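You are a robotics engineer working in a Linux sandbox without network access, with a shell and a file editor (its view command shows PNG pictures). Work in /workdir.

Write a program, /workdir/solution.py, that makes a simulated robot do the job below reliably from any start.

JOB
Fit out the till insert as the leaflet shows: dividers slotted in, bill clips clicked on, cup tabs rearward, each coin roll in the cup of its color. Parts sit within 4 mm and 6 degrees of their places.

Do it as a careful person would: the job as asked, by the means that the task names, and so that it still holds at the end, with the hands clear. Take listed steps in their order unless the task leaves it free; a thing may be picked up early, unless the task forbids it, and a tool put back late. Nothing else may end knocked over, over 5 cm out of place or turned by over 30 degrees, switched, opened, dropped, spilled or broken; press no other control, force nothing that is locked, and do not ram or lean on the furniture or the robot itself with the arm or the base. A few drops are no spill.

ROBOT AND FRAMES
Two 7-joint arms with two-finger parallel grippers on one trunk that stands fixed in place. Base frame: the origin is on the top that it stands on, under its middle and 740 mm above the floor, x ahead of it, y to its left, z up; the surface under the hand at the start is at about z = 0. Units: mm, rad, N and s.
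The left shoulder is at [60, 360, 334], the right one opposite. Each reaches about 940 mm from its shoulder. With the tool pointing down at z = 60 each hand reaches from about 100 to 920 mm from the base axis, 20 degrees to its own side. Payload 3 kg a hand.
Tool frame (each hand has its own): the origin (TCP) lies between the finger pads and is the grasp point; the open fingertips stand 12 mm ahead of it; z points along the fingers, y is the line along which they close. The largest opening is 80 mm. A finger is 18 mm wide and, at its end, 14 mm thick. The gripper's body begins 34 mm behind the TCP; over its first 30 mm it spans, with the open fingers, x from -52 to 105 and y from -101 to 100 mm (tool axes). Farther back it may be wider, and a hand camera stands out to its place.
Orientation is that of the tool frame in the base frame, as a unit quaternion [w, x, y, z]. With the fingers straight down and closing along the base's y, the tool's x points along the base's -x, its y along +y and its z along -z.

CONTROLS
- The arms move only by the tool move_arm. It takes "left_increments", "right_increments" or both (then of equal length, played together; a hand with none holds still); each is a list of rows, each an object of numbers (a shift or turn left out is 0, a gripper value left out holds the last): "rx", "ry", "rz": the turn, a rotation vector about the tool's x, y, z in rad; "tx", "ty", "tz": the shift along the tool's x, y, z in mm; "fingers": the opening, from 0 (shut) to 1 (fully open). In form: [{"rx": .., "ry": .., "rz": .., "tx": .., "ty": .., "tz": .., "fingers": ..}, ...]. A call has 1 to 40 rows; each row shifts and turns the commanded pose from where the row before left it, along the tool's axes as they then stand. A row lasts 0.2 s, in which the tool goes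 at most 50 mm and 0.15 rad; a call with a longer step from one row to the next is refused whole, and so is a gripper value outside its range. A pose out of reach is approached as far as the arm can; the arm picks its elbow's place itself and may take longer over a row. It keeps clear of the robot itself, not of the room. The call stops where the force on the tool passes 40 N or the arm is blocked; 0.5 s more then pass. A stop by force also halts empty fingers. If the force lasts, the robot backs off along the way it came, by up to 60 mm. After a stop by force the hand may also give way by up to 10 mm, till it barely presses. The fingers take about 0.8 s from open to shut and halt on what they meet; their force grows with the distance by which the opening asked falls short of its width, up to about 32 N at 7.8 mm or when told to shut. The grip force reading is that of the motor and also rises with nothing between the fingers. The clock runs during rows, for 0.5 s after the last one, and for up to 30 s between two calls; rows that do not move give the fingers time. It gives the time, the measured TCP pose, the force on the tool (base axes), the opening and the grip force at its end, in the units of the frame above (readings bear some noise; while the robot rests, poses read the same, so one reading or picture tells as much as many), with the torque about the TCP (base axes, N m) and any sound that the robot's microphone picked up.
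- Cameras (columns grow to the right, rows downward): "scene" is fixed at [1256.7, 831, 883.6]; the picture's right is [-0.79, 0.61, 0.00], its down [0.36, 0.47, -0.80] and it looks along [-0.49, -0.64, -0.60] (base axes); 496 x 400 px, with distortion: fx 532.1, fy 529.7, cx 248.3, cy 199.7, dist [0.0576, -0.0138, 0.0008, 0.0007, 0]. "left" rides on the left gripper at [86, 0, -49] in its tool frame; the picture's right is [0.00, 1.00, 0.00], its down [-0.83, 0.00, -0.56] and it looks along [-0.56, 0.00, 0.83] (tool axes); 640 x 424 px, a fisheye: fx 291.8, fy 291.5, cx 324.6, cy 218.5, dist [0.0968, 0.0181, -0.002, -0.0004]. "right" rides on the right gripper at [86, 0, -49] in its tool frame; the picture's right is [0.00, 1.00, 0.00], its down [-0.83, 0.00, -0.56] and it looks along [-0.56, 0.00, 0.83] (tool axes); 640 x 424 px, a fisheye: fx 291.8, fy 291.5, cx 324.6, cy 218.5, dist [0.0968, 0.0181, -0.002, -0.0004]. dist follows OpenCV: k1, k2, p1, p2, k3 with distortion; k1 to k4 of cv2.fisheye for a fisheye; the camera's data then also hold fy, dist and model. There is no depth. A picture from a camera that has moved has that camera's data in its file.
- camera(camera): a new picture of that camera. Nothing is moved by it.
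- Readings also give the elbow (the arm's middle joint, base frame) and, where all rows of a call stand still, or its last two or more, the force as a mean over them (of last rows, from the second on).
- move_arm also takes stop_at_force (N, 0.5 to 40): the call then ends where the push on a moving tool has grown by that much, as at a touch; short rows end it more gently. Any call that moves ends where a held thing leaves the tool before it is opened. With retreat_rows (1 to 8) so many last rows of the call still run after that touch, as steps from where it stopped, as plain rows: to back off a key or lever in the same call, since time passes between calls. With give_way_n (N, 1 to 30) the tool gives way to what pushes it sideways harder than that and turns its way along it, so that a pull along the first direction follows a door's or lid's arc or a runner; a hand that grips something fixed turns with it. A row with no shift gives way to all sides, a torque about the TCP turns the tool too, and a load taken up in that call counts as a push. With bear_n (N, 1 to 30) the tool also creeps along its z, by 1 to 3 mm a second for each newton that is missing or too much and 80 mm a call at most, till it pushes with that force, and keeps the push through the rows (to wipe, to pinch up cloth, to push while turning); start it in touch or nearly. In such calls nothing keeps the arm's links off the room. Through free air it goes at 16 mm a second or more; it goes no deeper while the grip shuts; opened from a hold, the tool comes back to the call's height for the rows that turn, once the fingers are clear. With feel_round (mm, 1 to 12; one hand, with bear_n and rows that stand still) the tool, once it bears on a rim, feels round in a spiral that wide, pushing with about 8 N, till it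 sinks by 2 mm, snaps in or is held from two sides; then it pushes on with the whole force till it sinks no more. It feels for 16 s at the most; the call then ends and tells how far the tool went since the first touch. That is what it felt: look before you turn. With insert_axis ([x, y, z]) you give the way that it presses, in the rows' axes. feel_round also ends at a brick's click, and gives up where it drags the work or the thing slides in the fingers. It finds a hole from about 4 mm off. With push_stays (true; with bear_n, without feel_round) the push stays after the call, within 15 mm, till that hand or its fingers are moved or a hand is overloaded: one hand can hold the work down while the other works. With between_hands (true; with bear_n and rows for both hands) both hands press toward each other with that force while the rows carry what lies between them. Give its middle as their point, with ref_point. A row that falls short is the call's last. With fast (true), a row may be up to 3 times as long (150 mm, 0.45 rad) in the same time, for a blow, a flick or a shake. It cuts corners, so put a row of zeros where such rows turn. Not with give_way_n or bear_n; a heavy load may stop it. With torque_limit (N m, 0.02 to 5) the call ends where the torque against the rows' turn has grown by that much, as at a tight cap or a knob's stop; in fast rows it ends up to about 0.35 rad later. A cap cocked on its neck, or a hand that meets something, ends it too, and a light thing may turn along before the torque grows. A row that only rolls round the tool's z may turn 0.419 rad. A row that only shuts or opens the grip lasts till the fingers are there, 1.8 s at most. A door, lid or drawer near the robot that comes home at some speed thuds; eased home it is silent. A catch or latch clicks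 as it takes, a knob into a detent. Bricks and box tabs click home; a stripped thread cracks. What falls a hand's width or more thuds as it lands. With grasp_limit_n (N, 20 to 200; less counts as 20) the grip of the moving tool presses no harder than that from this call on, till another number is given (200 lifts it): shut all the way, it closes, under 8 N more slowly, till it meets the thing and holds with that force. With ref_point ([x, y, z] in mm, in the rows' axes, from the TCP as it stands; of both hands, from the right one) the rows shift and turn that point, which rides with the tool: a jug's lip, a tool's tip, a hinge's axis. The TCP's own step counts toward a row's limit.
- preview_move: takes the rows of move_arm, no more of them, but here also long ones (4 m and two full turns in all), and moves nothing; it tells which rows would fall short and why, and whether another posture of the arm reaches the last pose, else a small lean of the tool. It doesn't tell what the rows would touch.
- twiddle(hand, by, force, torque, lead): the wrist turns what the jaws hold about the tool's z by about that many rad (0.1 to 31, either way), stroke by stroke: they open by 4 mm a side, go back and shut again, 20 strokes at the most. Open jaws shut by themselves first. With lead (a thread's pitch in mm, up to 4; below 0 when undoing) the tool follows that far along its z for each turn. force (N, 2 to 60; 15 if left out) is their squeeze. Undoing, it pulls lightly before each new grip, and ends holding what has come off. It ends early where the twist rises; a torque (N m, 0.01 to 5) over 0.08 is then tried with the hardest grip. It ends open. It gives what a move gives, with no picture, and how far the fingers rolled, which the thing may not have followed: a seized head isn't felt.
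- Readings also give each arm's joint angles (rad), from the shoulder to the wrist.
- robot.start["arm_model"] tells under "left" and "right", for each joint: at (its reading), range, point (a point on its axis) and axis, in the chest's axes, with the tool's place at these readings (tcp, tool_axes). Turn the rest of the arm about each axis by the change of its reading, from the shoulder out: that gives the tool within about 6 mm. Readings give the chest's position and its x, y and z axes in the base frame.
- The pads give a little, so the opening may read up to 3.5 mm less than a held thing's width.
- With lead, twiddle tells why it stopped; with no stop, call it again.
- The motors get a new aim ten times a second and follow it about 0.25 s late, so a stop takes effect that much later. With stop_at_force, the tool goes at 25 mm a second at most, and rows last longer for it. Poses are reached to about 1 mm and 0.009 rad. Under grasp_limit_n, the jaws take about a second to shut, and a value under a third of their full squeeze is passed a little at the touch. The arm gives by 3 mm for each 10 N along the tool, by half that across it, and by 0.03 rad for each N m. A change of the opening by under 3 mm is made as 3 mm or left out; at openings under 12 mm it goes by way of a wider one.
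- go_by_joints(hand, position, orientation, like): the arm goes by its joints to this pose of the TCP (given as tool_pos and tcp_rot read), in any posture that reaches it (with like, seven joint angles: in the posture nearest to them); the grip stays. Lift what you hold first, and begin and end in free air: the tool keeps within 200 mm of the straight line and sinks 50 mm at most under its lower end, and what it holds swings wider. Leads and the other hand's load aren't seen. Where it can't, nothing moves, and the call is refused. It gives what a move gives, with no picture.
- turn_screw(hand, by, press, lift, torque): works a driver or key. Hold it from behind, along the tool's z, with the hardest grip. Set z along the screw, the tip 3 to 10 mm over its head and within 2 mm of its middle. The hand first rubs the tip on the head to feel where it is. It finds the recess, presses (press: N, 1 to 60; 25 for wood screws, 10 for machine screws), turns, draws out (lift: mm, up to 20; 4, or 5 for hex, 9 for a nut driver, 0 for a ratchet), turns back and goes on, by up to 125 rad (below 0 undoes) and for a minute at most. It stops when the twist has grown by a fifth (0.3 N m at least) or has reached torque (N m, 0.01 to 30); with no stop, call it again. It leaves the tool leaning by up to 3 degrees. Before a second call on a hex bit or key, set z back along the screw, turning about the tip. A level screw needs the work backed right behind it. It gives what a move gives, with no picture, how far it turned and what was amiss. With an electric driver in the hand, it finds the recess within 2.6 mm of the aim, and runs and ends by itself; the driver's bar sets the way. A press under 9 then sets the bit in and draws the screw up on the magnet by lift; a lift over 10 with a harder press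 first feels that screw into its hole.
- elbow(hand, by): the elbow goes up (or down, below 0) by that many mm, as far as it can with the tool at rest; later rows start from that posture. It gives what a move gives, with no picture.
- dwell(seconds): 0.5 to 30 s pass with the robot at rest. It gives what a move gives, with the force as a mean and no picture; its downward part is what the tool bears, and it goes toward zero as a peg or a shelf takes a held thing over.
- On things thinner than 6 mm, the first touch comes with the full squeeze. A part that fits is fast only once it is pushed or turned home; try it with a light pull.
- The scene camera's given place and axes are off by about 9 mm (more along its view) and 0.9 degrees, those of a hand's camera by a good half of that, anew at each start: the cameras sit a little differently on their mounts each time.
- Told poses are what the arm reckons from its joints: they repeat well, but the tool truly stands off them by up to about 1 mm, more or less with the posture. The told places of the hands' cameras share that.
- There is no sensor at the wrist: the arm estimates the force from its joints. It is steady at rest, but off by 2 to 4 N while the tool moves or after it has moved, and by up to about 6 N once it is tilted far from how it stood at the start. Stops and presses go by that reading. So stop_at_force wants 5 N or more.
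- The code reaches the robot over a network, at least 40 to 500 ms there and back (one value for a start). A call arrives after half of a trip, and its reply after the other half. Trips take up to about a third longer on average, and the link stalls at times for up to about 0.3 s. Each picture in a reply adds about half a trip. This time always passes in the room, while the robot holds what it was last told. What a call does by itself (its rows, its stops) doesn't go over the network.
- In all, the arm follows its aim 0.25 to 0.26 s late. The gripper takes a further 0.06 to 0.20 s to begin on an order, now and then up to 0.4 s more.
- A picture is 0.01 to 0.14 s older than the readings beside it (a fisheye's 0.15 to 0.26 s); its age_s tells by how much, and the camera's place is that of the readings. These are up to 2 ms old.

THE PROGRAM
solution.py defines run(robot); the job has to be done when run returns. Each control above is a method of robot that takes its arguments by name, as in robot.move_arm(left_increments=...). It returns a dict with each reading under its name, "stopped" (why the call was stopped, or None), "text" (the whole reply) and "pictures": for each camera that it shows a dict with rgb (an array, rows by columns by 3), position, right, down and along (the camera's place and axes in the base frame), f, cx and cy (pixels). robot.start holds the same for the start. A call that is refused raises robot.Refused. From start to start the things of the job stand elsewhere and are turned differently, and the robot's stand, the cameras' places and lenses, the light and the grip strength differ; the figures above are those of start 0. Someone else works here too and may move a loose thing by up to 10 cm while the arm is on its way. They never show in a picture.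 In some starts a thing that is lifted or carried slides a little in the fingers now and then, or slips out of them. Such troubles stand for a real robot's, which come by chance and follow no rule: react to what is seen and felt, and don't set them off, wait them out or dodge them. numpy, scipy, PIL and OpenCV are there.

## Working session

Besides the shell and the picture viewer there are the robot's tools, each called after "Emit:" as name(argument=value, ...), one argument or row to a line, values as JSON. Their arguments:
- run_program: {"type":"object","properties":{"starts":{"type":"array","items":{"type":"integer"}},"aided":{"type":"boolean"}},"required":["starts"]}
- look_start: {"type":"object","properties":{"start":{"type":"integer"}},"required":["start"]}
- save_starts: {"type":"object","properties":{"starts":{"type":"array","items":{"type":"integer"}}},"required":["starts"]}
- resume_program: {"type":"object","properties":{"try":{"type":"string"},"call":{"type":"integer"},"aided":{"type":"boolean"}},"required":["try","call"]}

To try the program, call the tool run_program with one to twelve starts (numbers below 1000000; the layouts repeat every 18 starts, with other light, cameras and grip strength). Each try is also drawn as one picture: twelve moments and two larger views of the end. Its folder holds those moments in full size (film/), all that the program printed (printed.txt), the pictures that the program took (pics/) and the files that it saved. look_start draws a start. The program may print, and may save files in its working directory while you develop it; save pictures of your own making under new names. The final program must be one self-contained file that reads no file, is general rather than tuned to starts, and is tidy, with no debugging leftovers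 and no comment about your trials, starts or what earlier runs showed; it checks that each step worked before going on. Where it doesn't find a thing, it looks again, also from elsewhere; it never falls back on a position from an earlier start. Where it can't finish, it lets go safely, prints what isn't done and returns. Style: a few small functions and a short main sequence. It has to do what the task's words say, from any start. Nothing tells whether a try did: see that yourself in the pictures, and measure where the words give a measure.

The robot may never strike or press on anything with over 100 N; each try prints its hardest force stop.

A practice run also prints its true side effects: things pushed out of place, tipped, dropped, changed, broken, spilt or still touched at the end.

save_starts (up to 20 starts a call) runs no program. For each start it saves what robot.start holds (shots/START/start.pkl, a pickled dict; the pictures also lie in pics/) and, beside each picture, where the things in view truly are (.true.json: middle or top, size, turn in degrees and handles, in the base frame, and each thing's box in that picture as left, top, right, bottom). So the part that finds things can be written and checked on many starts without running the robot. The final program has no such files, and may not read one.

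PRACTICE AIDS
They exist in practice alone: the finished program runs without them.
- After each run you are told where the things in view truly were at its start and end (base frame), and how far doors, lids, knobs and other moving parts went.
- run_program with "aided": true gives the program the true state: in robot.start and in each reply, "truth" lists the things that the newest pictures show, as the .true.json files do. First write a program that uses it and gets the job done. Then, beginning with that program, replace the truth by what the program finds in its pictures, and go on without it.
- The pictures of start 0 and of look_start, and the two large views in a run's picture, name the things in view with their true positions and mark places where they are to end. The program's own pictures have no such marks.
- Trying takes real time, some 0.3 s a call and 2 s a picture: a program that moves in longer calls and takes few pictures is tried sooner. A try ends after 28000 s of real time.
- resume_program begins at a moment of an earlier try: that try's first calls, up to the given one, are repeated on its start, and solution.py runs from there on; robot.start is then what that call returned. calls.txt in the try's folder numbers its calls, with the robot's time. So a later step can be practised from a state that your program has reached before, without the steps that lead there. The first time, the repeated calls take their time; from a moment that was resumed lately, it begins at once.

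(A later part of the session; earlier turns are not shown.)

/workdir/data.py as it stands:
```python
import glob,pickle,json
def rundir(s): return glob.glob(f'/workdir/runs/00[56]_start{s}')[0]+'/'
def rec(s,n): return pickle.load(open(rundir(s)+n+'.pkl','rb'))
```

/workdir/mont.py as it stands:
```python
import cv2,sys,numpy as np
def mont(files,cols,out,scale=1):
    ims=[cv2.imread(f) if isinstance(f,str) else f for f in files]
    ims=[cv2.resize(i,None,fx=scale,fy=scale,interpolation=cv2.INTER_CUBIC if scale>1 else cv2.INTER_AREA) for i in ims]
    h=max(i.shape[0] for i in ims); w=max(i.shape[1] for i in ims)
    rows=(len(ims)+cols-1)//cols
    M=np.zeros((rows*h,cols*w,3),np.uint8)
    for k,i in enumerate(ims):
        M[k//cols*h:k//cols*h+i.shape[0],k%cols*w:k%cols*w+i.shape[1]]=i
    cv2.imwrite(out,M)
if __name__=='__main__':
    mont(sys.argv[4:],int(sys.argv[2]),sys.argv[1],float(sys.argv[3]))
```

```bash
cd /workdir; cat src/c_view.py src/d_find.py
```

```text
# ---------------------------------------------------------------- pictures and fitting

def edge_field(image):
    """Per pixel: the edge's strength split by direction (two layers), and its whole strength plus the grain's."""
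    image = cv2.GaussianBlur(image, (0, 0), 0.7)
    gx, gy = (cv2.Sobel(image, -1, *d, scale=1 / 8) for d in ((1, 0), (0, 1)))
    xx, yy, xy = (gx * gx).sum(2), (gy * gy).sum(2), (gx * gy).sum(2)
    return np.dstack([xx - yy, 2 * xy, xx + yy + 0.03 + 3 * np.percentile(xx + yy, 40)])


def lookup(image, pixels):
    pixels = pixels.astype(np.float32)
    return cv2.remap(image, pixels[..., 0], pixels[..., 1], cv2.INTER_LINEAR)


class View:
    """One fisheye picture of a hand camera. `mount` is that camera's shared mounting correction."""

    def __init__(self, picture, tool, opening, mount):
        axes = np.array([picture["right"], picture["down"], picture["along"]], float).T
        self.told = pose(*picture["position"])
        self.told[:3, :3] = Rotation.from_matrix(axes).as_matrix()
        self.focal = np.array([picture["f"], picture["fy"]])
        self.centre = np.array([picture["cx"], picture["cy"]])
        self.lens = np.r_[picture["dist"][::-1], 1]
        self.tool, self.mount = tool, mount
        self.rgb = picture["rgb"].astype(np.float32)
        logs = np.log(cv2.GaussianBlur(self.rgb, (0, 0), 0.8) + 12)
        self.images = {"light": np.sqrt(self.rgb + 10), "tint": 14 * (logs - logs.mean(2, keepdims=True))}
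        self.edges = {cue: edge_field(image) for cue, image in self.images.items()}
        gap = opening / 2
        self.fingers = [box(-10, 10, s * (gap - 0.5), s * (gap + 15), -9, 13, tool) for s in (-1, 1)]
        self.fingers += [box(-12, 12, s * (gap + 6), s * (gap + 28), -40, -8, tool) for s in (-1, 1)]
        self.fingers += [box(-25, 25, -102, 102, -100, -34, tool)]

    @property
    def frame(self):
        return self.told @ self.mount

    @property
    def eye(self):
        return self.frame[:3, 3]

    def pixels(self, points):
        q = place(inv(self.frame), points)
        off = np.hypot(q[..., 0], q[..., 1]) + 1e-9
        angle = np.minimum(np.arctan2(off, q[..., 2]), 1.5)
        return q[..., :2] * (angle * np.polyval(self.lens, angle ** 2) / off)[..., None] * self.focal + self.centre

    def rays(self, pixels):
        flat = (np.asarray(pixels, float) - self.centre) / self.focal
        angle = off = norm(flat, axis=-1, keepdims=True) + 1e-9
        for _ in range(10):
            angle = off / np.polyval(self.lens, angle ** 2)
        return np.concatenate([flat * np.sin(angle) / off, np.cos(angle)], -1) @ self.frame[:3, :3].T

    def shows(self, points, blocks=()):
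        pixels, size = self.pixels(points), np.array(self.rgb.shape[1::-1])
        inside = ((pixels > 4) & (pixels < size - 5)).all(1) & (norm(pixels - self.centre, axis=1) < 340)
        return inside & ~hidden(points, self.eye, self.fingers + list(blocks))


class Trace:
    """The lines of a shape in one view, with the picture's edge strength sampled across each of them."""

    def __init__(self, view, shape, at, reach, blocks=()):
        points, ways = shape.outline(place(inv(at), view.eye))
        points, ways = place(at, points), ways @ at[:3, :3].T
        seen = view.shows(points, blocks)
        self.view, self.points, self.count = view, points[seen], seen.sum()
        self.pixels = view.pixels(self.points)
        self.across = unit(view.pixels(self.points + ways[seen] / 2) - self.pixels)[:, ::-1] * [1, -1]
        self.offsets = np.arange(-reach - 1, reach + 1.01, 0.5)
        if self.count:
            along = self.across[:, None, ::-1] * [-1, 1]
            line = self.pixels[:, None] + self.across[:, None] * self.offsets[:, None]
            field = sum(lookup(view.edges[shape.cue], line + k * along) for k in (-1.2, 0, 1.2)) / 3
            nx, ny = self.across.T[:, :, None]
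            self.power = field[..., 0] * (nx * nx - ny * ny) + field[..., 1] * 2 * nx * ny
            self.clear = np.maximum(self.power, 0) / (field[..., 2] + 1e-9)

    def slopes(self, frame):
        """Pixels across each line per mm and per degree of a nudge of the points in that frame."""
        moves = [frame @ nudge(0.1 * step) @ inv(frame) for step in np.eye(6)]
        shifts = [self.view.pixels(place(move, self.points)) - self.pixels for move in moves]
        return np.array([(shift * self.across).sum(1) for shift in shifts]).T / 0.1

    def peaks(self):
        """How clear an edge runs through each sampled place."""
        top = cv2.dilate(self.power, np.ones((1, 5), np.uint8))
        return self.clear * (self.power >= top)

    def nearest(self, reach):
        """The offset of the likeliest edge at each point, and its clearness."""
        merit = (self.peaks() * np.exp(-0.8 * (self.offsets / reach) ** 2))[:, 1:-1]
        row, best = np.arange(self.count), merit.argmax(1) + 1
        a, b, c = (np.sqrt(np.maximum(self.power[row, best + k], 0)) for k in (-1, 0, 1))
        between = np.clip(0.25 * (a - c) / np.minimum(a - 2 * b + c, -1e-6), -0.5, 0.5)
        return self.offsets[best] + between, self.peaks()[row, best]


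def traces(views, shape, at, reach, blocks=()):
    return [t for t in (Trace(view, shape, at, reach, blocks) for view in views) if t.count > 3]


def solve(slopes, offsets, clearness, reach, so_far, spread):
    """Robust least squares for a step that moves the lines onto the edges, held back by `spread`."""
    step, hold = np.zeros(len(spread)), 1 / (np.asarray(spread, float) + 1e-4) ** 2
    for scale in (reach, reach / 2, reach / 3, reach / 4):
        weight = 0.3 * clearness / (1 + ((offsets - slopes @ step) / max(scale, 0.5)) ** 2) ** 2
        step = np.linalg.solve(slopes.T * weight @ slopes + np.diag(hold),
                               slopes.T * weight @ offsets - hold * so_far)
    return step


def best_guess(found, frame, spread):
    """Of many trial nudges within the spread, the one that lays most lines on edges."""
    trials = np.random.default_rng(0).uniform(-1.5, 1.5, (3000, 6)) * spread
    trials *= np.linspace(0, 1, len(trials))[:, None] ** 0.25
    merit = np.zeros(len(trials))
    for trace in found:
        peaks = cv2.GaussianBlur(trace.peaks(), (0, 0), 2.5, sigmaY=0.01)
        index = np.rint((trace.slopes(frame) @ trials.T - trace.offsets[0]) * 2).astype(int)
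        merit += np.take_along_axis(peaks, index.clip(0, peaks.shape[1] - 1), 1).sum(0)
    return trials[merit.argmax()]


def agreement(views, shape, at, blocks=()):
    """How well the pictures bear the shape out at this pose, from 0 to 1."""
    found = traces(views, shape, at, 2, blocks)
    near = [(t.peaks() * np.exp(-0.5 * (t.offsets / 1.2) ** 2)).max(1) for t in found]
    return float(np.concatenate(near + [np.zeros(5)]).mean())


def fit(views, shape, at, spread, axes=None, blocks=(), search=True):
    """Fit a pose to the pictures. `spread` is how far it may be off along and about `axes` (mm, degrees)."""
    frame = pose(*at[:3, 3]) if axes is None else axes
    spread, total = np.asarray(spread, float), np.zeros(6)

    def moved():
        return frame @ nudge(total) @ inv(frame) @ at

    for share in (1, 0.35) if search else ():
        total += best_guess(traces(views, shape, moved(), 30 * share, blocks), frame @ nudge(total), spread * share)
    for reach in (4, 3, 2, 2):
        found = traces(views, shape, moved(), reach, blocks)
        if found:
            offsets, clearness = np.concatenate([t.nearest(reach) for t in found], 1)
            slopes = np.concatenate([t.slopes(frame @ nudge(total)) for t in found])
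            total += solve(slopes, offsets, clearness, reach, total, spread)
    return moved(), agreement(views, shape, moved(), blocks)


def calibrate(views, insert):
    """Find a hand camera's mounting error, and the insert's pose with it, from several views of the insert."""
    mount, spread = views[0].mount, [20, 20, 0.3, 0, 0, 5, 8, 8, 8, 1, 1, 1]
    at, so_far = insert.at, np.zeros(12)
    for reach in (16, 16, 12, 12, 8, 8, 5, 4, 3, 2, 2, 2):
        found = traces(views, insert.shape, at, reach)
        offsets, clearness = np.concatenate([t.nearest(reach) for t in found], 1)
        slopes = np.concatenate([np.c_[t.slopes(at), -t.slopes(t.view.frame)] for t in found])
        step = solve(slopes, offsets, clearness, reach, so_far, spread)
        at, mount[:] = at @ nudge(step[:6]), mount @ nudge(step[6:])
        so_far += step
    return at, agreement(views, insert.shape, at)


# ---------------------------------------------------------------- finding parts

# Colours as (log red/green, log blue/green).
VIVID = {"blue": (-0.5, 0.6), "green": (-0.78, -0.44), "orange": (0.6, -0.52), "red": (0.85, 0.0)}
PALE = {"grey": (-0.06, 0.1), "tan": (0.1, -0.22)}
CELL, REACH = 1.5, 330


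@functools.lru_cache(32)
def likeness(view, colour):
    """How much each pixel of the view has that colour, from 0 to 1."""
    logs = np.log(cv2.GaussianBlur(view.rgb, (0, 0), 0.6) + 8)
    tint, light = logs[..., ::2] - logs[..., 1:2], logs.min(2)
    if colour in ("bright", "dim"):
        bright = np.clip((light - cv2.GaussianBlur(light, (0, 0), 6) - 0.08) / 0.25, 0, 1)
        return bright if colour == "bright" else 1 - bright
    if colour in PALE:
        return np.exp(-(norm(tint - np.float32(PALE[colour]), axis=-1) / 0.2) ** 2)
    u, w = VIVID[colour]
    along, aside = (tint @ np.float32(way) / (u * u + w * w) for way in ((u, w), (-w, u)))
    return np.clip((along - 0.3) / 0.3, 0, 1) * np.exp(-(aside / (0.4 * np.maximum(along, 0.1))) ** 2)


def paint_match(views, shape, at, blocks=()):
    """How well the worst of the shape's colours shows at this pose."""
    worst = 1.0
    for colour, points in shape.paint:
        points = place(at, points)
        seen = [lookup(likeness(v, colour), v.pixels(points)[None])[0, v.shows(points, blocks)] for v in views]
        worst = min(worst, np.concatenate(seen + [[0.5]]).mean())
    return worst


def examine(views, name, at, spread, blocks=()):
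    """The part fitted near this pose, scored by its lines and its colours."""
    at, lines = fit(views, SHAPES[name], at, spread, blocks=blocks)
    return Part(name, at, lines * min(1.0, 0.2 + 1.3 * paint_match(views, SHAPES[name], at, blocks)))


def from_above(views, centre, height, cue, colour):
    """The views laid out on a level plane, x down the rows: edges by direction (two layers), and the colour."""
    steps = np.arange(-REACH, REACH, CELL)
    points = lattice(steps + centre[0], steps + centre[1], [height])
    total, count = 0, 0.3
    for view in views:
        pixels = view.pixels(points).reshape(len(steps), -1, 2)
        seen = view.shows(points).reshape(len(steps), -1, 1)
        edges = edge_field(lookup(view.images[cue], pixels))
        layers = np.dstack([edges[..., :2] / edges[..., 2:], lookup(likeness(view, colour), pixels)])
        total, count = total + seen * layers, count + seen
    return cv2.GaussianBlur(np.float32(total / count), (0, 0), 0.8).transpose(2, 0, 1)


def scan(views, shape, rest, centre):
    """The likeliest poses of a shape that rests so, tried at every place and turn near the centre."""
    points, ways = shape.outline(place(inv(rest), (0, 0, 1e4)))
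    points, ways = place(rest, points), ways @ rest[:3, :3].T
    colour, spots = shape.paint[0][0], place(rest, shape.paint[0][1])
    level = np.percentile(points[:, 2], 65)
    keep = (abs(points[:, 2] - level) < 12) & (abs(ways[:, 2]) < 0.7)
    points, ways = points[keep], np.arctan2(ways[keep, 1], ways[keep, 0])
    layers = from_above(views, centre, level, shape.cue, colour)
    spectra, peaks = fft.rfft2(layers), []
    for yaw in np.arange(-180, 180, 200 / shape.size):
        double, stencils = 2 * (ways + np.radians(yaw)), np.zeros(layers.shape, np.float32)
        for stencil, where, weight in zip(stencils, (points, points, spots), (np.cos(double), -np.sin(double), 0.4)):
            cells = np.rint(-place(pose(yaw=yaw), where)[:, :2] / CELL).astype(int)
            np.add.at(stencil, tuple(cells.T), weight / len(where))
        merit = fft.irfft2((fft.rfft2(stencils) * spectra).sum(0))
        for _ in range(4):
            i, j = np.unravel_index(merit.argmax(), merit.shape)
            peaks.append((merit[i, j], pose(*(np.array([i, j]) * CELL - REACH + centre[:2]), 0, yaw) @ rest))
            merit[max(i - 12, 0):i + 12, max(j - 12, 0):j + 12] = -1
    best = []
    for _, at in sorted(peaks, key=lambda peak: -peak[0])[:80]:
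        if not any(np.all(np.less(apart(at, other), (15, 25))) for other in best):
            best.append(at)
    return best[:12]


def clip_guesses(views, centre):
    """Poses of clips that join two red spots a clip's length apart."""
    steps = np.arange(-REACH, REACH, 3.0)
    points = lattice(steps + centre[0], steps + centre[1], np.arange(5, 62, 4))
    total, count = 0, 0
    for view in views:
        seen, red = view.shows(points), cv2.GaussianBlur(likeness(view, "red"), (0, 0), 3.5)
        found = lookup(red, view.pixels(points).reshape(len(steps), -1, 2)).ravel()
        total, count = total + seen * np.log(found + 0.03), count + seen
    redness, spots = np.exp(total / np.maximum(count, 1)) * (count > 1), []
    while redness.max() > 0.15 and len(spots) < 10:
        spots.append(points[redness.argmax()])
        redness[norm((points - spots[-1]) * (1, 1, 0.6), axis=1) < 17] = 0
    guesses, axis = [], unit(FOOT[:3, 3])
    for head, foot in itertools.permutations(spots, 2):
        if abs(norm(foot - head) - norm(FOOT[:3, 3])) < 12:
            way = unit(foot - head)
            for roll in (0, 90, 180, 270):
                along = pose(*(head + foot) / 2, np.degrees(np.arctan2(way[1], way[0])), -np.degrees(np.arcsin(way[2])), roll)
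                guesses.append(along @ pose(pitch=np.degrees(np.arcsin(axis[2]))) @ pose(*-FOOT[:3, 3] / 2))
    return guesses


def overlap(part, others):
    return gap(np.array([T[:3, 3] for T, _ in part.blocks()]), blocks_of(others)) < 3


def blocks_of(parts):
    return [block for part in parts for block in part.blocks()]


def search(views, name, centre, known=()):
    """The places near the centre where the views show such a part, the best first."""
    shape = SHAPES[name]
    if name == "clip":
        guesses, spread = clip_guesses(views, centre), [3, 3, 4, 5, 5, 5]
    else:
        height = 0 if name == "insert" else 4 + getattr(shape, "radius", 0)
        guesses, spread = scan(views, shape, pose(z=height), centre), [3, 3, 3] + [200 / shape.size] * 3
    found = []
    for part in sorted((examine(views, name, at, spread) for at in guesses), key=lambda part: -part.score):
        if not overlap(part, found + list(known)):
            found.append(part)
    return found
```

```bash
cd /workdir; cat src/e_arm.py; cat dbg.py; cat build.sh lg.sh kv.py kv2.py
```

```text
# ---------------------------------------------------------------- arms

DOWN = pose(pitch=180)
CAMERA = pose(86, 0, -49, pitch=-34.2)
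CRUISE = 130.0


def viewpoint(target, distance, yaw, elevation):
    """The tool pose from which the hand's camera looks at the target."""
    tool = pose(yaw=yaw, pitch=elevation - 55.8) @ DOWN
    return pose(*(target - place(tool @ CAMERA, (0, 0, distance)))) @ tool


def twist(tool, near):
    """The tool's turn about the vertical, within half a turn of `near`."""
    _, _, z, w = Rotation.from_matrix((tool @ DOWN)[:3, :3]).as_quat()
    return (np.degrees(2 * np.arctan2(z, w)) - near + 180) % 360 - 180 + near


def glide(start, end, first_yaw, last_yaw, pace):
    """Poses in short steps from start to end, turning about the vertical from the one yaw to the other."""
    a, b = (np.r_[T[:3, 3], yaw, step_between(pose(yaw=yaw), T @ DOWN)[3:]]
            for T, yaw in ((start, first_yaw), (end, last_yaw)))
    count = int(max(norm(b[:3] - a[:3]) / pace, (abs(b[3] - a[3]) + norm(b[4:] - a[4:])) / 8))
    return [(pose(*p[:4]) @ nudge(np.r_[0, 0, 0, p[4:]]) @ DOWN, p[3]) for p in np.linspace(a, b, count + 2)[1:]]


class Arm:
    """One arm. It keeps the pose last commanded (`aim`) and how far the wrist is wound there (`yaw`)."""

    def __init__(self, robot, side):
        self.robot, self.side, self.sign = robot, side, 1 if side == "left" else -1
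        self.mount, self.heard = np.eye(4), ""
        self.read(robot.start)
        self.aim, self.yaw = self.tool, twist(self.tool, 0)

    def read(self, reply):
        self.tool = pose(*reply[f"{self.side}_tool_pos"])
        self.tool[:3, :3] = Rotation.from_quat(np.roll(reply[f"{self.side}_tcp_rot"], -1)).as_matrix()
        self.opening, self.force = reply[f"{self.side}_grip_width"], np.array(reply[f"{self.side}_wrist_force"])

    def easy_yaw(self, tool):
        """The yaw at which the wrist stands in the middle of its range, with the tool at that place."""
        return np.degrees(np.arctan2(tool[1, 3] - 360 * self.sign, tool[0, 3] - 60)) - 45 * self.sign

    def strain(self, tool):
        return abs(twist(tool, self.easy_yaw(tool)) - self.easy_yaw(tool))

    def play(self, path, **options):
        """Follow (pose, yaw) steps; says whether the arm got to their end."""
        for first in range(0, len(path), 40):
            rows = []
            for then, self.yaw in path[first:first + 40]:
                step = step_between(self.aim, then) * np.repeat([1, np.pi / 180], 3)
                rows.append(dict(zip(("tx", "ty", "tz", "rx", "ry", "rz"), step.tolist())))
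                self.aim = then
            reply = self.robot.move_arm(**{f"{self.side}_increments": rows}, **options)
            self.read(reply)
            self.heard = reply["text"]
            distance, angle = apart(self.aim, self.tool)
            if reply["stopped"] or distance > 12 or angle > 4:
                self.aim, self.yaw = self.tool, twist(self.tool, self.yaw)
                return False
        return True

    def move(self, *targets, pace=30, unwind=False, **options):
        """Go through the poses. With `unwind`, the wrist turns the way that keeps it within its range."""
        path = [(self.aim, self.yaw)]
        for index, target in enumerate(targets):
            now, yaw = path[-1]
            if max(apart(now, target)) > 0.01:
                path += glide(now, target, yaw, twist(target, self.easy_yaw(target) if unwind and index else yaw), pace)
                path.append(path[-1])
        return self.play(path[1:], **options)

    def travel(self, target, pace=45):
        """Go up, across and down to a pose in free air."""
        up, over = (raised(T, max(0, CRUISE - T[2, 3])) for T in (self.aim, target))
        if not self.move(up, over, target, pace=pace, unwind=True):
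            raise Trouble(f"the {self.side} hand did not get where it should")

    def slack(self):
        """What must be added to a pose for the tool to stand there."""
        return self.aim @ inv(self.tool)

    def reach(self, target):
        """Go to a near pose in free air, as exactly as the arm can."""
        for _ in range(3):
            self.move(self.slack() @ target, pace=15)
            if np.all(np.less(apart(self.tool, target), (0.3, 0.15))):
                break

    def ease(self, *targets, force=8):
        """Go slowly through near poses; says whether it got through without meeting that force."""
        slack = self.slack()
        return self.move(*(slack @ target for target in targets), pace=4, stop_at_force=force)

    def grip(self, opening):
        self.read(self.robot.move_arm(**{f"{self.side}_increments": [{"fingers": min(opening / 80, 1.0)}]}))

    def look(self):
        self.read(self.robot.dwell(seconds=0.5))
        return View(self.robot.camera(camera=self.side)["pictures"][self.side], self.tool, self.opening, self.mount)

    def look_at(self, target, distance, yaw, elevation):
        """A picture of the target; the yaw is given for the right arm and mirrored for the left."""
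        self.travel(viewpoint(target, distance, -self.sign * yaw, elevation))
        return self.look()

    def park(self):
        self.travel(pose(450, 450 * self.sign, 300, -40 * self.sign) @ DOWN)




# ---- dev only
import pickle
np.set_printoptions(suppress=True, precision=2, linewidth=200)
_LOG = open("log.txt", "w"); _N = [0]; _T = [0.0]; _TRUTH = {}; _CALLS = [0]
def _fmt(a):
    if isinstance(a, np.ndarray) and a.shape == (4, 4):
        return "<%.1f %.1f %.1f | %.1f %.1f %.1f>" % (*a[:3, 3], *Rotation.from_matrix(a[:3, :3]).as_euler("ZYX", degrees=True))
    if isinstance(a, np.ndarray): return "[" + " ".join("%.1f" % x for x in a.ravel()) + "]"
    if isinstance(a, (float, np.floating)): return "%.2f" % a
    if isinstance(a, tuple): return "(" + " ".join(map(_fmt, a)) + ")"
    return str(a).replace("\n", " / ")
def log(*a):
    print("%4.0f c%d" % (_T[0], _CALLS[0]), *map(_fmt, a), file=_LOG, flush=True)
def keep(tag, views, parts):
    _N[0] += 1
    pickle.dump({"views": [dict(pic=v.picture, tool=v.tool, opening=v.opening, mount=v.mount.copy(), truth=v.truth) for v in views],
                 "parts": [(p.name, p.at) for p in parts]}, open("k%03d_%s.pkl" % (_N[0], tag), "wb"))
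    log("   kept", _N[0], tag)
_vi = View.__init__
def _init(self, picture, tool, opening, mount, *more):
    _vi(self, picture, tool, opening, mount, *more); self.picture, self.opening, self.truth = dict(picture), opening, _TRUTH.get("last")
View.__init__ = _init
class _Spy:
    def __init__(self, robot): self._r = robot; self.start = robot.start; self.Refused = robot.Refused
    def __getattr__(self, name):
        f = getattr(self._r, name)
        def call(**k):
            r = f(**k); _T[0] = r.get("time", _T[0]); _CALLS[0] += 1
            text = r.get("text", "")
            odd = [l for l in text.split("\n") if not l.startswith(("left_", "right_", "time", "chest", "left joints", "right joints")) and l.strip()]
            if name != "camera" and (odd or r.get("stopped")): log("      ..", name, r.get("stopped"), " / ".join(odd)[:300])
            if r.get("truth") and name == "camera":
                _TRUTH["last"] = r["truth"]
                for t in r["truth"]:
                    seen = _TRUTH.setdefault(t["name"], [])
                    if not any(norm(np.subtract(t["centre"], o["centre"])) < 1.5 and abs(t["yaw"] - o["yaw"]) < 1.5 for o in seen):
                        seen.append(t); log("      truth", t["name"], t["centre"], t["yaw"], t["tilt"])
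            return r
        return call
_run = run
def run(robot):
    _run(_Spy(robot))
#!/bin/bash
cd /workdir; cat src/[a-z]_*.py "$@" > solution.py; python3 -m py_compile solution.py && wc -l solution.py
#!/bin/bash
# lg.sh run start from_time to_time
f=$(ls -d /workdir/runs/$(printf %03d $1)_start$2)/log.txt
awk -v a=$3 -v b=$4 '$1>=a && $1<=b' $f | sed -E 's/stopped in row ([0-9]+) \((left|right) hand\): the force on the tool changed by as much as was asked; the commanded pose now lies on the row.s line, as far along as the tool got/TOUCH r\1/g; s/ time: .*//; s/ +/ /g' | awk '/ kept /{printf " #%s", $4; next} {printf "\n%s", substr($0,1,'${W:-170}')}'; echo
from dev import *
def rdir(r,s=None):
    return sorted(glob.glob(f'/workdir/runs/{int(r):03d}_start{s if s else "*"}'))[0]+'/'
def load(r,s,n):
    k=pickle.load(open(glob.glob(rdir(r,s)+'k%03d_*.pkl'%n)[0],'rb'))
    V=[View(v['pic'],v['tool'],v['opening'],v['mount']) for v in k['views']]
    for a,b in zip(V,k['views']): a.truth=b['truth']
    return V,k['parts']
if __name__=='__main__':
    r,s=sys.argv[1:3]; ims=[]; K=float(os.environ.get('K',1))
    for a in sys.argv[3:]:
        n=int(a.rstrip('a')); V,P=load(r,s,n)
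        for v in (V if a.endswith('a') else V[-1:]):
            im=draw(v,[(SHAPES[nm],at) for nm,at in P],K=K,crop=bool(os.environ.get('C')),g=.7).copy(); cv2.putText(im,str(n),(5,20),0,.7,(0,255,255),2); ims.append(im)
    mont(ims,int(os.environ.get('N',3)),'v/a.png')
from kv import *
ims=[]; K=float(os.environ.get('K',1))
for a in sys.argv[1:]:
    f=a.split(':'); r,s,n=f[:3]; V,P=load(r,s,int(n)); v=V[int(f[3]) if len(f)>3 else -1]
    im=draw(v,[(SHAPES[nm],at) for nm,at in P] if not os.environ.get('RAW') else [],K=K,crop=bool(os.environ.get('C')),g=.7).copy(); cv2.putText(im,a,(5,20),0,.7,(0,255,255),2); ims.append(im)
mont(ims,int(os.environ.get('N',3)),'v/a.png')
```

```bash
cd /workdir; cat src/f_job.py
```

```text
# ---------------------------------------------------------------- the workplace

SHORT_X = (LEDGE_X + SLOT_X - 2) / 2
STEPS = [("long divider", pose(SLOT_X, 0, FLOOR, 90))]
STEPS += [("short divider", pose(SHORT_X, y, FLOOR)) for y in SLOT_YS]
STEPS += [("clip", pose(STUD_X, y, WALL_TOP + 8)) for y in STUD_YS]
STEPS += [(f"{colour} cup", pose(CUP_X, y, FLOOR)) for colour, y in CUP_YS.items()]
STEPS += [(f"{colour} roll", pose(CUP_X, y, FLOOR + 4.5 + DIAMETERS[colour] / 2)) for colour, y in CUP_YS.items()]
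SURE = 0.38


class Cell:
    """The two arms, the insert, which steps are done, and the loose things last seen."""

    def __init__(self, robot):
        self.left, self.right = Arm(robot, "left"), Arm(robot, "right")
        self.insert, self.done, self.loose, self.busy = None, set(), [], None

    def other(self, arm):
        return self.right if arm is self.left else self.left

    def use(self, arm):
        """Get the other arm out of this one's way."""
        if self.busy is not arm:
            self.other(arm).park()
        self.busy = arm
        return arm

    def arm_for(self, at):
        return self.left if at[1, 3] > self.insert.at[1, 3] else self.right

    def seated(self):
        return [Part(STEPS[step][0], self.insert.at @ STEPS[step][1]) for step in self.done]


def find_insert(cell, arm):
    for target in ((510, 0, 0), (540, 120, 0), (540, -120, 0)):
        found = search([arm.look_at(target, 400, 0, 85)], "insert", target)[0]
        if found.score > 0.25:
            cell.insert = Part("insert", pose(*found.at[:2, 3], 0, heading(found.at)))
            return
    raise Trouble("the insert is not in sight")


def calibrate_camera(cell, arm):
    cell.use(arm).grip(80)
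    for _ in range(3):
        middle = place(cell.insert.at, (0, 0, 20))
        views = [arm.look_at(middle, *how) for how in ((270, 0, 85), (250, -50, 62), (250, 70, 60), (250, 170, 62), (270, 170, 85))]
        at, score = calibrate(views, cell.insert)
        log("calibrated", arm.side, score, step_between(np.eye(4), arm.mount), at)
        if min(agreement([view], cell.insert.shape, at) for view in views) > 0.5:
            cell.insert.at = at
            return
        arm.mount[:] = np.eye(4)
        find_insert(cell, arm)
    raise Trouble("the insert's pictures do not agree")


def survey(cell, arm, names):
    """Look over the table on this arm's side, and note the loose things of these names there."""
    cell.use(arm).grip(80)
    centre = cell.insert.at[:3, 3] + (30, 290 * arm.sign, 0)
    views = [arm.look_at(centre + shift, 340, 0, elevation) for shift, elevation in
             (((20, -80 * arm.sign, 0), 85), ((20, 80 * arm.sign, 0), 85), ((0, 0, 0), 62))]
    cell.loose = [part for part in cell.loose if part.name not in names or cell.arm_for(part.at) is not arm]
    for name in names:
        most = max(1, sum(step[0] == name for step in STEPS))
        found = search(views, name, centre, cell.seated() + [p for p in cell.loose if p.name in names])
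        cell.loose += [part for part in found[:most] if part.score > SURE]
        log("survey", name, *[(round(p.score, 2), p.at) for p in found[:most + 1]])
    keep("survey", views, cell.loose)


# ---------------------------------------------------------------- picking

def hand_points(opening):
    """Points on the fingers, the gripper's body and the camera, in the tool frame."""
    across = np.outer((-1, 1), opening / 2 + np.array([0, 4.7, 9.3, 14])).ravel()
    return np.r_[lattice(np.linspace(-9, 9, 5), across, np.arange(12, -34, -4)),
                 lattice((-10, 0, 10), np.outer((-1, 1), opening / 2 + np.array([20, 27])).ravel(), [-22]),
                 lattice((-25, -8, 8, 25), np.linspace(-100, 100, 15), [-34]),
                 lattice(np.linspace(40, 105, 6), (-20, 0, 20), [-34])]


def grasps(part):
    """Ways to take the part: (tool pose in its frame, opening beforehand, width held, fit for seating)."""
    if part.kind == "divider":
        return [(pose(0, 0, 32, yaw) @ DOWN, 20, 4, True) for yaw in (0, 180)]
    if part.kind == "cup":
        return [(pose(-39.5, 0, 50, yaw) @ DOWN, 22, 5, True) for yaw in (90, -90)]
    if part.kind == "roll":
        width = 2 * part.shape.radius
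        return [(pose(x, 0, 8, yaw) @ DOWN, width + room, width, True)
                for x in (0, 10, -10) for room in (16, 8) for yaw in (0, 180)]
    if part.at[2, 2] > 0.7:
        return [(pose(0, 0, 6.5, 180) @ DOWN, opening, 20, True) for opening in (34, 28)]
    side = STRIP @ pose(roll=-90 * np.sign(part.at[2, 1]))
    return [(side @ pose(x, y, 9, 180) @ DOWN, 16, 3, False) for x in (64, 70, 76, 58) for y in (0, 4, -4)]


def best_grasp(cell, arm, part, seat):
    """The way of taking the part with most room for the hand and least winding of the wrist, and its merit."""
    blocks = blocks_of([cell.insert] + cell.seated() + [other for other in cell.loose if other is not part])
    rated = []
    for rank, way in enumerate(grasps(part)):
        tool = part.at @ way[0]
        room = min(gap(place(tool, hand_points(way[1])), blocks), 4)
        strain = max(arm.strain(tool), arm.strain(cell.insert.at @ seat @ way[0]) * way[3])
        rated.append((room - 0.03 * rank - 0.01 * strain - 0.1 * max(strain - 150, 0) + 3 * way[3], way))
    return max(rated, key=lambda pair: pair[0])


def refit(views, part, spread, blocks=()):
    """Bring a part's pose up to date from close pictures."""
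    found = examine(views, part.name, part.at, spread, blocks)
    log("refit", part.name, round(found.score, 2), step_between(pose(*part.at[:3, 3]), found.at @ inv(part.at) @ pose(*part.at[:3, 3])))
    keep("refit", views, [found])
    if found.score < SURE - 0.08:
        raise Trouble(f"the {part.name} is not where it was")
    part.at = found.at


class Hold:
    """A part in a hand; `grip` is its pose in the tool frame."""

    def __init__(self, arm, part, width):
        self.arm, self.part, self.width, self.grip = arm, part, width, inv(arm.tool) @ part.at

    def check(self):
        if not self.width - 3.6 < self.arm.opening < self.width + 2.5 or self.arm.opening < 0.9:
            raise Trouble(f"the {self.part.name} is not in the hand")

    def measure(self, view):
        """See how the part sits between the pads, where it can slide and swing."""
        self.check()
        at, score = fit([view], self.part.shape, view.tool @ self.grip, [3, 0.5, 2, 0.5, 3, 0.5], axes=view.tool)
        log("in hand", self.part.name, round(score, 2), step_between(np.eye(4), inv(view.tool) @ at @ inv(self.grip)), "w", self.arm.opening)
        keep("hand", [view], [Part(self.part.name, at)])
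        self.part.at, self.grip = at, inv(view.tool) @ at

    def tool_for(self, at):
        return at @ inv(self.grip)


def close_on(arm, part, way):
    """From just before the grasp: move in, shut the fingers, and check what they hold."""
    grasp, _, width, _ = way
    target = part.at @ grasp
    if not arm.ease(target):
        log("touched early", step_between(target, arm.tool), arm.force)
        if apart(arm.tool, target)[0] > 6:
            raise Trouble(f"something is in the way of the {part.name}")
        arm.move(arm.aim @ pose(z=-1))
    arm.grip(0)
    off = step_between(target, arm.tool)
    part.at = arm.tool @ inv(grasp @ nudge(off * [1, 0, 1, 0, 1, 0]))
    hold = Hold(arm, part, width)
    log("closed", part.name, arm.opening, off, arm.force)
    hold.check()
    return hold


def pick(cell, arm, part, way):
    cell.use(arm).grip(way[1])
    others = blocks_of(other for other in cell.loose if other is not part)
    arm.travel(raised(part.at @ way[0], 90))
    views = [arm.look()]
    refit(views, part, [3, 3, 0.7, 1, 1, 2], others)
    arm.move(arm.slack() @ part.at @ way[0] @ pose(z=-35))
    views.append(arm.look())
    refit(views, part, [1.5, 1.5, 1, 1, 1, 1], others)
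    arm.reach(part.at @ way[0] @ pose(z=-26))
    hold = close_on(arm, part, way)
    cell.loose.remove(part)
    arm.move(raised(arm.aim, 45), pace=12)
    return hold


def hand_over(cell, hold):
    """Pass a clip that was taken by its strip to the other hand, which takes it by its head."""
    giver, taker, part = hold.arm, cell.other(hold.arm), hold.part
    tilted = pose(560, cell.insert.at[1, 3], 165, roll=45 * giver.sign)
    spot = min((tilted @ pose(yaw=yaw) @ pose(-45) for yaw in (0, 180)), key=lambda at: hold.tool_for(at)[2, 2])
    giver.travel(hold.tool_for(spot), pace=30)
    hold.measure(giver.look())
    way = (pose(0, 0, 6.5, 180) @ DOWN, 36, 20, True)
    taker.grip(way[1])
    taker.travel(part.at @ way[0] @ pose(z=-110))
    views = []
    for back in (60, 25):
        taker.move(taker.slack() @ part.at @ way[0] @ pose(z=-back), pace=15)
        views.append(taker.look())
        refit(views, part, [2, 2, 2, 2, 2, 2], giver.look().fingers if back == 60 else blocks)
        blocks = ()
    taker.reach(part.at @ way[0] @ pose(z=-20))
    taken = close_on(taker, part, way)
    giver.grip(20)
    giver.move(giver.aim @ pose(z=-40), giver.aim @ pose(20, 0, -110), pace=20)
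    cell.use(taker)
    return taken


# ---------------------------------------------------------------- seating

def line_up(cell, hold, seat, height):
    """Hover over the seat, and measure the insert and the held part in one picture."""
    arm = hold.arm
    arm.travel(raised(hold.tool_for(cell.insert.at @ seat), height), pace=30)
    view = arm.look()
    hold.measure(view)
    blocks = blocks_of(cell.seated() + [hold.part])
    at, score = fit([view], cell.insert.shape, cell.insert.at, [3, 3, 0.3, 0, 0, 1], blocks=blocks)
    log("insert", round(score, 2), step_between(cell.insert.at, at))
    keep("insert", [view], [Part("insert", at)])
    cell.insert.at = pose(*at[:2, 3], 0, heading(at))
    return cell.insert.at @ seat


def short_of(hold, seat):
    """How far the held part stands above its seat."""
    return (hold.arm.tool @ hold.grip)[2, 3] - seat[2, 3]


def seat_divider(cell, hold, seat):
    """Dip one end into its slot, slide it home, then bring the other end down."""
    arm, seat = hold.arm, line_up(cell, hold, seat, 55)
    half = hold.part.shape.blocks[0][1][0]
    end = 1 if seat[0, 0] > -0.5 else -1

    def tilted(slide, height, dip):
        corner = pose(end * half)
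        return hold.tool_for(seat @ pose(end * slide, 0, height) @ corner @ pose(pitch=end * np.degrees(dip / half / 2)) @ inv(corner))

    arm.reach(tilted(-1.5, 42, 10))
    ok = arm.ease(tilted(-1.5, 26, 10)); log("dip", ok, arm.force, short_of(hold, seat))
    ok = arm.ease(tilted(1.2, 26, 10), force=12); log("slide", ok, arm.force, step_between(tilted(1.2, 26, 10), arm.tool))
    ok = arm.ease(tilted(1.2, 24, 0), force=12); log("level", ok, arm.force, short_of(hold, seat))
    ok = arm.ease(tilted(0.5, -4, 0), force=15); log("down", ok, arm.force, short_of(hold, seat), arm.heard[:200])


def seat_clip(cell, hold, seat):
    arm, seat = hold.arm, line_up(cell, hold, seat, 25)
    arm.reach(hold.tool_for(raised(seat, 12)))
    ok = arm.ease(hold.tool_for(raised(seat, -10)), force=28); log("press", ok, arm.force, short_of(hold, seat), arm.heard[:200])


def seat_cup(cell, hold, seat):
    arm, seat = hold.arm, line_up(cell, hold, seat, 60)
    arm.reach(hold.tool_for(raised(seat, 36)))
    ok = arm.ease(hold.tool_for(raised(seat, -4)), force=8); log("down", ok, arm.force, short_of(hold, seat), arm.heard[:200])


def seat_roll(cell, hold, seat):
    arm, seat = hold.arm, line_up(cell, hold, seat, 70)
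    tool = hold.tool_for(seat)
    tool = raised(tool, FLOOR + 30 + 13.5 - tool[2, 3])
    arm.reach(raised(tool, 12))
    ok = arm.ease(tool); log("down", ok, arm.force, short_of(hold, seat))


SEATING = {"divider": seat_divider, "clip": seat_clip, "cup": seat_cup, "roll": seat_roll}


def fit_part(cell, step):
    name, seat = STEPS[step]
    options = [(*best_grasp(cell, cell.arm_for(part.at), part, seat), part) for part in cell.loose if part.name == name]
    if not options:
        raise Trouble(f"no {name} in sight")
    merit, way, part = max(options, key=lambda option: option[0])
    log("grasp", name, merit, part.at, way[0], way[1:])
    hold = pick(cell, cell.arm_for(part.at), part, way)
    if not way[3]:
        hold = hand_over(cell, hold)
    arm = hold.arm
    if part.kind == "roll" or name == "short divider":
        seat = min((seat, seat @ pose(yaw=180)), key=lambda at: arm.strain(hold.tool_for(cell.insert.at @ at)))
    SEATING[part.kind](cell, hold, seat)
    arm.grip(hold.width + 12)
    arm.move(raised(arm.aim, 70), pace=20)
    view = arm.look()
    placed = examine([view], name, cell.insert.at @ seat, [3, 3, 1, 1, 1, 2])
    log("placed", name, round(placed.score, 2), step_between(cell.insert.at @ seat, placed.at))
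    keep("placed", [view], [placed])
    cell.done.add(step)


NAMES = ["short divider", "long divider", "clip", "rail"] + [name for name, _ in STEPS[6:]]


def run(robot):
    cell = Cell(robot)
    find_insert(cell, cell.use(cell.left))
    for arm in (cell.right, cell.left):
        calibrate_camera(cell, arm)
        survey(cell, arm, NAMES[:4] + NAMES[8:] if arm is cell.left else NAMES[4:])
    for step, (name, _) in enumerate(STEPS):
        for attempt in range(2):
            try:
                fit_part(cell, step)
                break
            except Trouble as trouble:
                print(trouble); log("TROUBLE", trouble)
                arm = cell.busy
                arm.grip(arm.opening + 10)
                survey(cell, arm, [name])
    cell.busy.park()
```

View /workdir/start0/pics/000_scene.png

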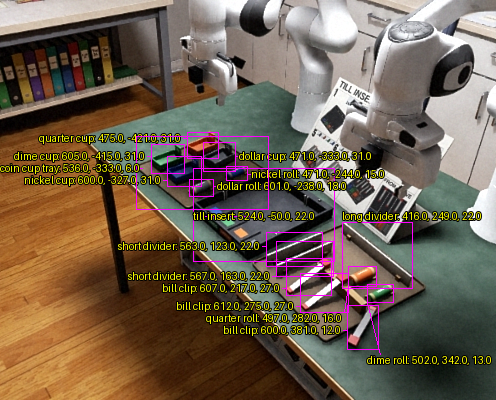

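```bash
cd /workdir; cat dev.py; ls runs; ls runs/008_start20 | head -80 | tr '\n' ' '; W=200 ./lg.sh 8 20 0 330
```

```text
import glob,pickle,os,sys,time
os.environ['OPENBLAS_NUM_THREADS']='1'
for f in sorted(glob.glob('/workdir/src/[a-z]_*.py')): exec(compile(open(f).read(),f,'exec'))
from data import rec,rundir
from mont import mont
np.set_printoptions(suppress=True,precision=2,linewidth=160)
def toolof(read,h):
    T=pose(*read[h+'_tool_pos']); q=read[h+'_tcp_rot']; T[:3,:3]=Rotation.from_quat([q[1],q[2],q[3],q[0]]).as_matrix(); return T
def getview(s,n,mount):
    r=rec(s,n); h='left' if n[0]=='L' else 'right'
    return View(r['pic'],toolof(r['read'],h),80,mount)
def truth(s):
    out={}
    for n in ['L0','LT0','LT1','LT2','RT0','RT1','RT2']:
        for t in rec(s,n)['truth']: out[(t['name'],round(t['centre'][0]/6),round(t['centre'][1]/6))]=t
    return list(out.values())
def draw(view,items,K=2,crop=True,g=0.6,pad=25):
    im=(255*(view.rgb/255)**g).astype(np.uint8)[:,:,::-1]; im=cv2.resize(im,None,fx=K,fy=K,interpolation=cv2.INTER_CUBIC); A=[]
    for shape,at in items:
        t=Trace(view,shape,at,2)
        for q in (t.pixels+.5)*K: cv2.circle(im,(int(q[0]),int(q[1])),1,(0,255,255),-1); A.append(q)
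    if crop and A:
        A=np.array(A); lo=np.maximum(A.min(0)-pad,0).astype(int); hi=(A.max(0)+pad).astype(int); im=im[lo[1]:hi[1],lo[0]:hi[0]]
    return im
002_start3
003_start2
004_start4
005_start18
005_start19
005_start20
005_start21
005_start22
005_start23
005_start24
005_start25
005_start26
006_start27
006_start28
006_start29
006_start30
006_start31
006_start32
006_start33
006_start34
006_start35
007_start20
008_start20
009_start19
009_start24
009_start31
009_start35
calls.txt film film.png k001_survey.pkl k002_survey.pkl k003_refit.pkl k004_refit.pkl k005_hand.pkl k006_insert.pkl k007_placed.pkl k008_refit.pkl k009_refit.pkl k010_hand.pkl k011_insert.pkl k012_placed.pkl k013_refit.pkl k014_refit.pkl k015_hand.pkl k016_insert.pkl k017_placed.pkl k018_refit.pkl k019_refit.pkl k020_hand.pkl k021_insert.pkl k022_placed.pkl k023_refit.pkl k024_refit.pkl k025_hand.pkl k026_insert.pkl k027_placed.pkl k028_refit.pkl k029_refit.pkl k030_hand.pkl k031_insert.pkl k032_placed.pkl k033_refit.pkl k034_refit.pkl k035_hand.pkl k036_insert.pkl k037_placed.pkl k038_refit.pkl k039_refit.pkl k040_hand.pkl k041_insert.pkl k042_placed.pkl k043_refit.pkl k044_refit.pkl k045_hand.pkl k046_insert.pkl k047_placed.pkl k048_refit.pkl k049_refit.pkl k050_hand.pkl k051_insert.pkl k052_placed.pkl k053_refit.pkl k054_refit.pkl k055_hand.pkl k056_insert.pkl k057_placed.pkl k058_refit.pkl k059_refit.pkl k060_hand.pkl k061_insert.pkl k062_placed.pkl k063_refit.pkl k064_refit.pkl k065_hand.pkl k066_insert.pkl k067_placed.pkl k068_refit.pkl k069_refit.pkl k070_hand.pkl k071_insert.pkl k072_placed.pkl log.txt pics printed.txt solution.py 
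 8 c4 truth till insert [543.0, 69.0, 22.0] 90.00 0
 8 c4 truth long divider [447.0, 350.0, 22.0] 90.00 0
 8 c4 truth short divider [605.0, 239.0, 22.0] -180.00 0
 8 c4 truth short divider [605.0, 279.0, 22.0] -180.00 0
 8 c4 truth nickel cup [578.0, -213.0, 31.0] 104.00 0
 8 c4 truth nickel roll [470.0, -148.0, 15.0] 90.00 0
 8 c4 truth dime cup [582.0, -311.0, 31.0] 66.00 0
 8 c4 truth dime roll [524.0, 451.0, 13.0] 90.00 0
 8 c4 truth quarter cup [465.0, -325.0, 31.0] 92.00 0
 8 c4 truth quarter roll [521.0, 342.0, 16.0] 130.00 0
 8 c4 truth dollar cup [465.0, -237.0, 31.0] 95.00 0
 8 c4 truth dollar roll [600.0, -148.0, 18.0] 90.00 0
 8 c4 truth bill clip [640.0, 337.0, 27.0] 90.00 0
 8 c4 truth bill clip [640.0, 395.0, 27.0] 90.00 0
 8 c4 truth bill clip [639.0, 453.0, 27.0] 90.00 0
 8 c4 truth coin cup tray [530.0, -240.0, 6.0] 90.00 0
 20 c9 truth divider tray [564.0, 351.0, 17.0] 90.00 0
 26 c12 truth till leaflet [219.0, 69.0, 133.0] 77.00 0
 42 c21 calibrated right 0.80 [1.2 -1.0 7.5 -0.3 -0.2 0.1] <542.6 68.7 0.1 | -0.1 -0.0 0.0>
 58 c31 survey blue cup (0.76 <577.8 -213.2 4.5 | 13.9 0.1 0.1>) (0.17 <465.4 -325.0 4.0 | 1.9 -0.3 -0.2>)
 58 c31 survey green cup (0.74 <581.5 -311.2 4.1 | -24.2 0.3 -0.3>) (0.17 <465.4 -325.0 4.0 | 1.9 -0.3 -0.2>)
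 58 c31 survey orange cup (0.81 <465.4 -325.0 4.0 | 1.9 -0.3 -0.2>) (0.17 <465.4 -237.0 4.3 | 4.8 -0.1 0.0>)
 58 c31 survey grey cup (0.79 <465.4 -237.0 4.3 | 4.8 -0.1 0.1>) (0.32 <643.0 -23.7 4.4 | 1.9 2.1 -0.8>)
 58 c31 survey blue roll (0.85 <470.3 -148.2 15.7 | 0.0 -0.5 0.0>) (0.15 <596.6 -224.9 9.2 | 14.0 0.5 0.0>)
 58 c31 survey green roll (0.11 <556.8 -301.0 15.5 | 66.7 -0.5 -0.0>) (0.09 <589.9 -330.7 14.6 | -22.4 -1.7 0.0>)
 58 c31 survey orange roll (0.16 <452.0 -341.1 13.1 | 0.8 1.5 -0.0>) (0.13 <479.8 -306.9 20.4 | -179.0 -2.0 0.0>)
 58 c31 survey grey roll (0.73 <600.0 -148.2 18.9 | 0.0 0.1 -0.0>) (0.14 <492.7 -234.9 19.2 | 93.9 0.5 0.0>) #1
 103 c48 calibrated left 0.80 [2.0 3.2 -4.2 -1.1 0.1 0.1] <542.8 70.2 0.4 | -0.2 -0.0 0.0>
 120 c58 survey short divider (0.75 <605.0 281.3 5.3 | 0.1 -0.3 0.4>) (0.70 <604.4 240.2 4.4 | 179.8 -0.1 0.8>) (0.16 <449.5 320.0 5.0 | 90.1 -0.2 0.1>)
 120 c58 survey long divider (0.53 <449.2 352.7 5.1 | 90.1 -0.2 0.5>) (0.13 <514.9 189.7 0.6 | 179.8 0.2 0.5>)
 120 c58 survey clip (0.71 <592.8 337.4 42.0 | 0.3 -1.2 -0.2>) (0.65 <592.0 395.7 44.6 | -0.3 0.6 1.7>) (0.65 <591.9 453.2 44.7 | 0.0 0.3 1.0>) (0.15 <593.2 401.1 31.3 | -3.7 26.3 -179.0>)
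 120 c58 survey rail (0.56 <439.7 359.1 9.5 | 90.1 -0.2 -1.1>) (0.54 <457.0 318.2 1.5 | -89.8 0.2 0.9>)
 120 c58 survey blue roll (0.14 <524.2 453.5 12.4 | -179.1 0.5 0.0>) (0.14 <519.3 345.3 15.9 | -140.3 0.5 0.0>)
 120 c58 survey green roll (0.74 <524.1 452.8 14.3 | -179.7 -0.1 0.0>) (0.14 <523.1 341.0 16.9 | -140.4 0.8 0.0>)
 120 c58 survey orange roll (0.80 <520.4 343.8 16.6 | 40.0 -0.4 0.0>) (0.22 <523.3 475.1 19.6 | 179.0 0.9 0.0>)
 120 c58 survey grey roll (0.17 <434.3 454.4 20.9 | -90.5 -0.3 0.0>) (0.16 <434.2 252.1 20.0 | -89.4 0.0 0.0>) #2
 120 c58 grasp long divider -5.47 <449.2 352.7 5.1 | 90.1 -0.2 0.5> <0.0 0.0 32.0 | -0.0 0.0 180.0> (20 4 True)
 152 c62 refit long divider 0.65 [-0.3 -0.8 0.1 -0.2 0.4 -0.2] #3
 155 c65 refit long divider 0.65 [-0.2 -0.1 0.2 0.0 0.5 0.1] #4
 164 c70 closed long divider 3.40 [0.2 0.6 -0.4 0.0 -0.0 -0.4] [2.3 1.2 1.2]
 172 c74 truth long divider [585.0, 68.0, 76.0] 90.00 0
 172 c74 in hand long divider 0.65 [-0.4 -0.1 -0.1 -0.0 0.6 0.3] w 3.40 #5
 172 c74 insert 0.81 [0.1 0.2 -0.2 -0.0 -0.0 -0.0] #6
 178 c78 dip True [0.3 1.4 1.8] 30.68
 180 c79 slide True [1.2 -1.1 2.7] [-0.9 0.1 -0.0 -0.3 -0.2 -0.0]
 181 c80 level True [0.5 -0.2 3.3] 24.42
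 184 c81 down True [-1.3 0.8 13.7] 0.82
 189 c85 truth long divider [585.0, 70.0, 22.0] 90.00 0
 189 c85 placed long divider 0.35 [1.1 -0.0 0.0 0.0 -0.1 0.1] #7
 189 c85 grasp short divider 6.19 <605.0 281.3 5.3 | 0.1 -0.3 0.4> <0.0 0.0 32.0 | 180.0 0.0 180.0> (20 4 True)
 197 c89 refit short divider 0.73 [0.1 -0.0 -0.0 0.1 0.0 -0.2] #8
 201 c92 refit short divider 0.69 [-0.3 -0.2 0.1 0.1 0.2 -0.0] #9
 210 c97 closed short divider 3.40 [0.6 -0.8 -0.0 0.2 -0.1 -0.1] [2.3 0.2 1.6]
 217 c101 truth short divider [502.0, 32.0, 75.0] -180.00 0
 217 c101 in hand short divider 0.73 [-1.0 1.2 -0.4 -0.2 -4.7 0.3] w 3.40 #10
 217 c101 insert 0.78 [-0.1 0.2 0.4 0.0 -0.0 0.1] #11
 224 c105 dip True [0.5 1.2 1.5] 31.30
 225 c106 slide True [0.0 1.9 1.3] [0.6 0.3 -0.2 0.1 0.1 -0.2]
 227 c107 level True [1.7 1.5 1.6] 24.34
 230 c108 down True [0.0 4.0 10.7] 0.27
 235 c112 truth short divider [502.0, 30.0, 22.0] -180.00 0
 235 c112 placed short divider 0.80 [-0.2 -0.4 0.3 0.1 -0.4 0.1] #12
 235 c112 grasp short divider 5.91 <604.4 240.2 4.4 | 179.8 -0.1 0.8> <0.0 0.0 32.0 | -0.0 0.0 180.0> (20 4 True)
 242 c116 refit short divider 0.78 [0.9 0.6 0.1 0.2 -0.2 0.2] #13
 245 c119 refit short divider 0.72 [0.4 -0.2 0.4 0.4 -0.2 0.1] #14
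 254 c124 closed short divider 3.40 [0.2 -0.1 0.2 0.0 -0.3 -0.0] [2.9 -1.3 1.2]
 261 c128 truth short divider [502.0, 110.0, 76.0] -180.00 0
 261 c128 in hand short divider 0.59 [-1.3 1.3 -0.5 -0.1 0.7 0.3] w 3.40 #15
 261 c128 insert 0.77 [-0.2 -0.3 0.2 -0.0 -0.0 -0.1] #16
 268 c132 dip True [0.0 -0.1 2.1] 30.86
 269 c133 slide True [0.3 1.3 0.0] [-0.4 -0.4 0.0 -0.1 0.3 -0.0]
 271 c134 level True [2.4 2.2 0.6] 24.60
 273 c135 down True [1.7 2.6 11.9] 0.08
 279 c139 truth short divider [501.0, 108.0, 22.0] 180.00 0
 279 c139 placed short divider 0.64 [0.2 0.3 0.3 -0.4 0.4 -0.1] #17
 279 c139 grasp clip 5.68 <592.8 337.4 42.0 | 0.3 -1.2 -0.2> <0.0 0.0 6.5 | -0.0 0.0 180.0> (34 20 True)
 288 c143 refit clip 0.75 [0.4 0.7 0.0 -0.0 -0.1 -0.3] #18
 292 c146 refit clip 0.78 [-0.0 -0.1 0.3 0.0 -0.2 0.0] #19
 301 c151 closed clip 19.50 [0.2 -0.3 0.8 0.1 -0.3 -0.3] [0.7 3.5 0.7]
 309 c155 truth bill clip [456.0, -7.0, 51.0] 89.00 1
 309 c155 in hand clip 0.69 [-2.9 -0.6 0.1 -0.1 1.5 0.1] w 19.50 #20
 309 c155 insert 0.72 [0.3 -0.9 0.0 0.0 0.0 0.2] #21
 316 c159 .. move_arm TOUCH r7 heard: snap / TOUCH r7
 316 c159 press False [-0.4 3.5 2.8] -0.53
 321 c163 truth short divider [502.0, 108.0, 22.0] -180.00 0
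 321 c163 truth bill clip [457.0, -9.0, 29.0] 90.00 0
 321 c163 placed clip 0.70 [0.8 0.2 0.4 -0.1 -0.2 -0.6] #22
 321 c163 grasp clip 5.61 <592.0 395.7 44.6 | -0.3 0.6 1.7> <0.0 0.0 6.5 | -0.0 0.0 180.0> (34 20 True)
 328 c167 refit clip 0.67 [1.5 0.3 0.0 -0.0 -0.1 -0.1] #23
```

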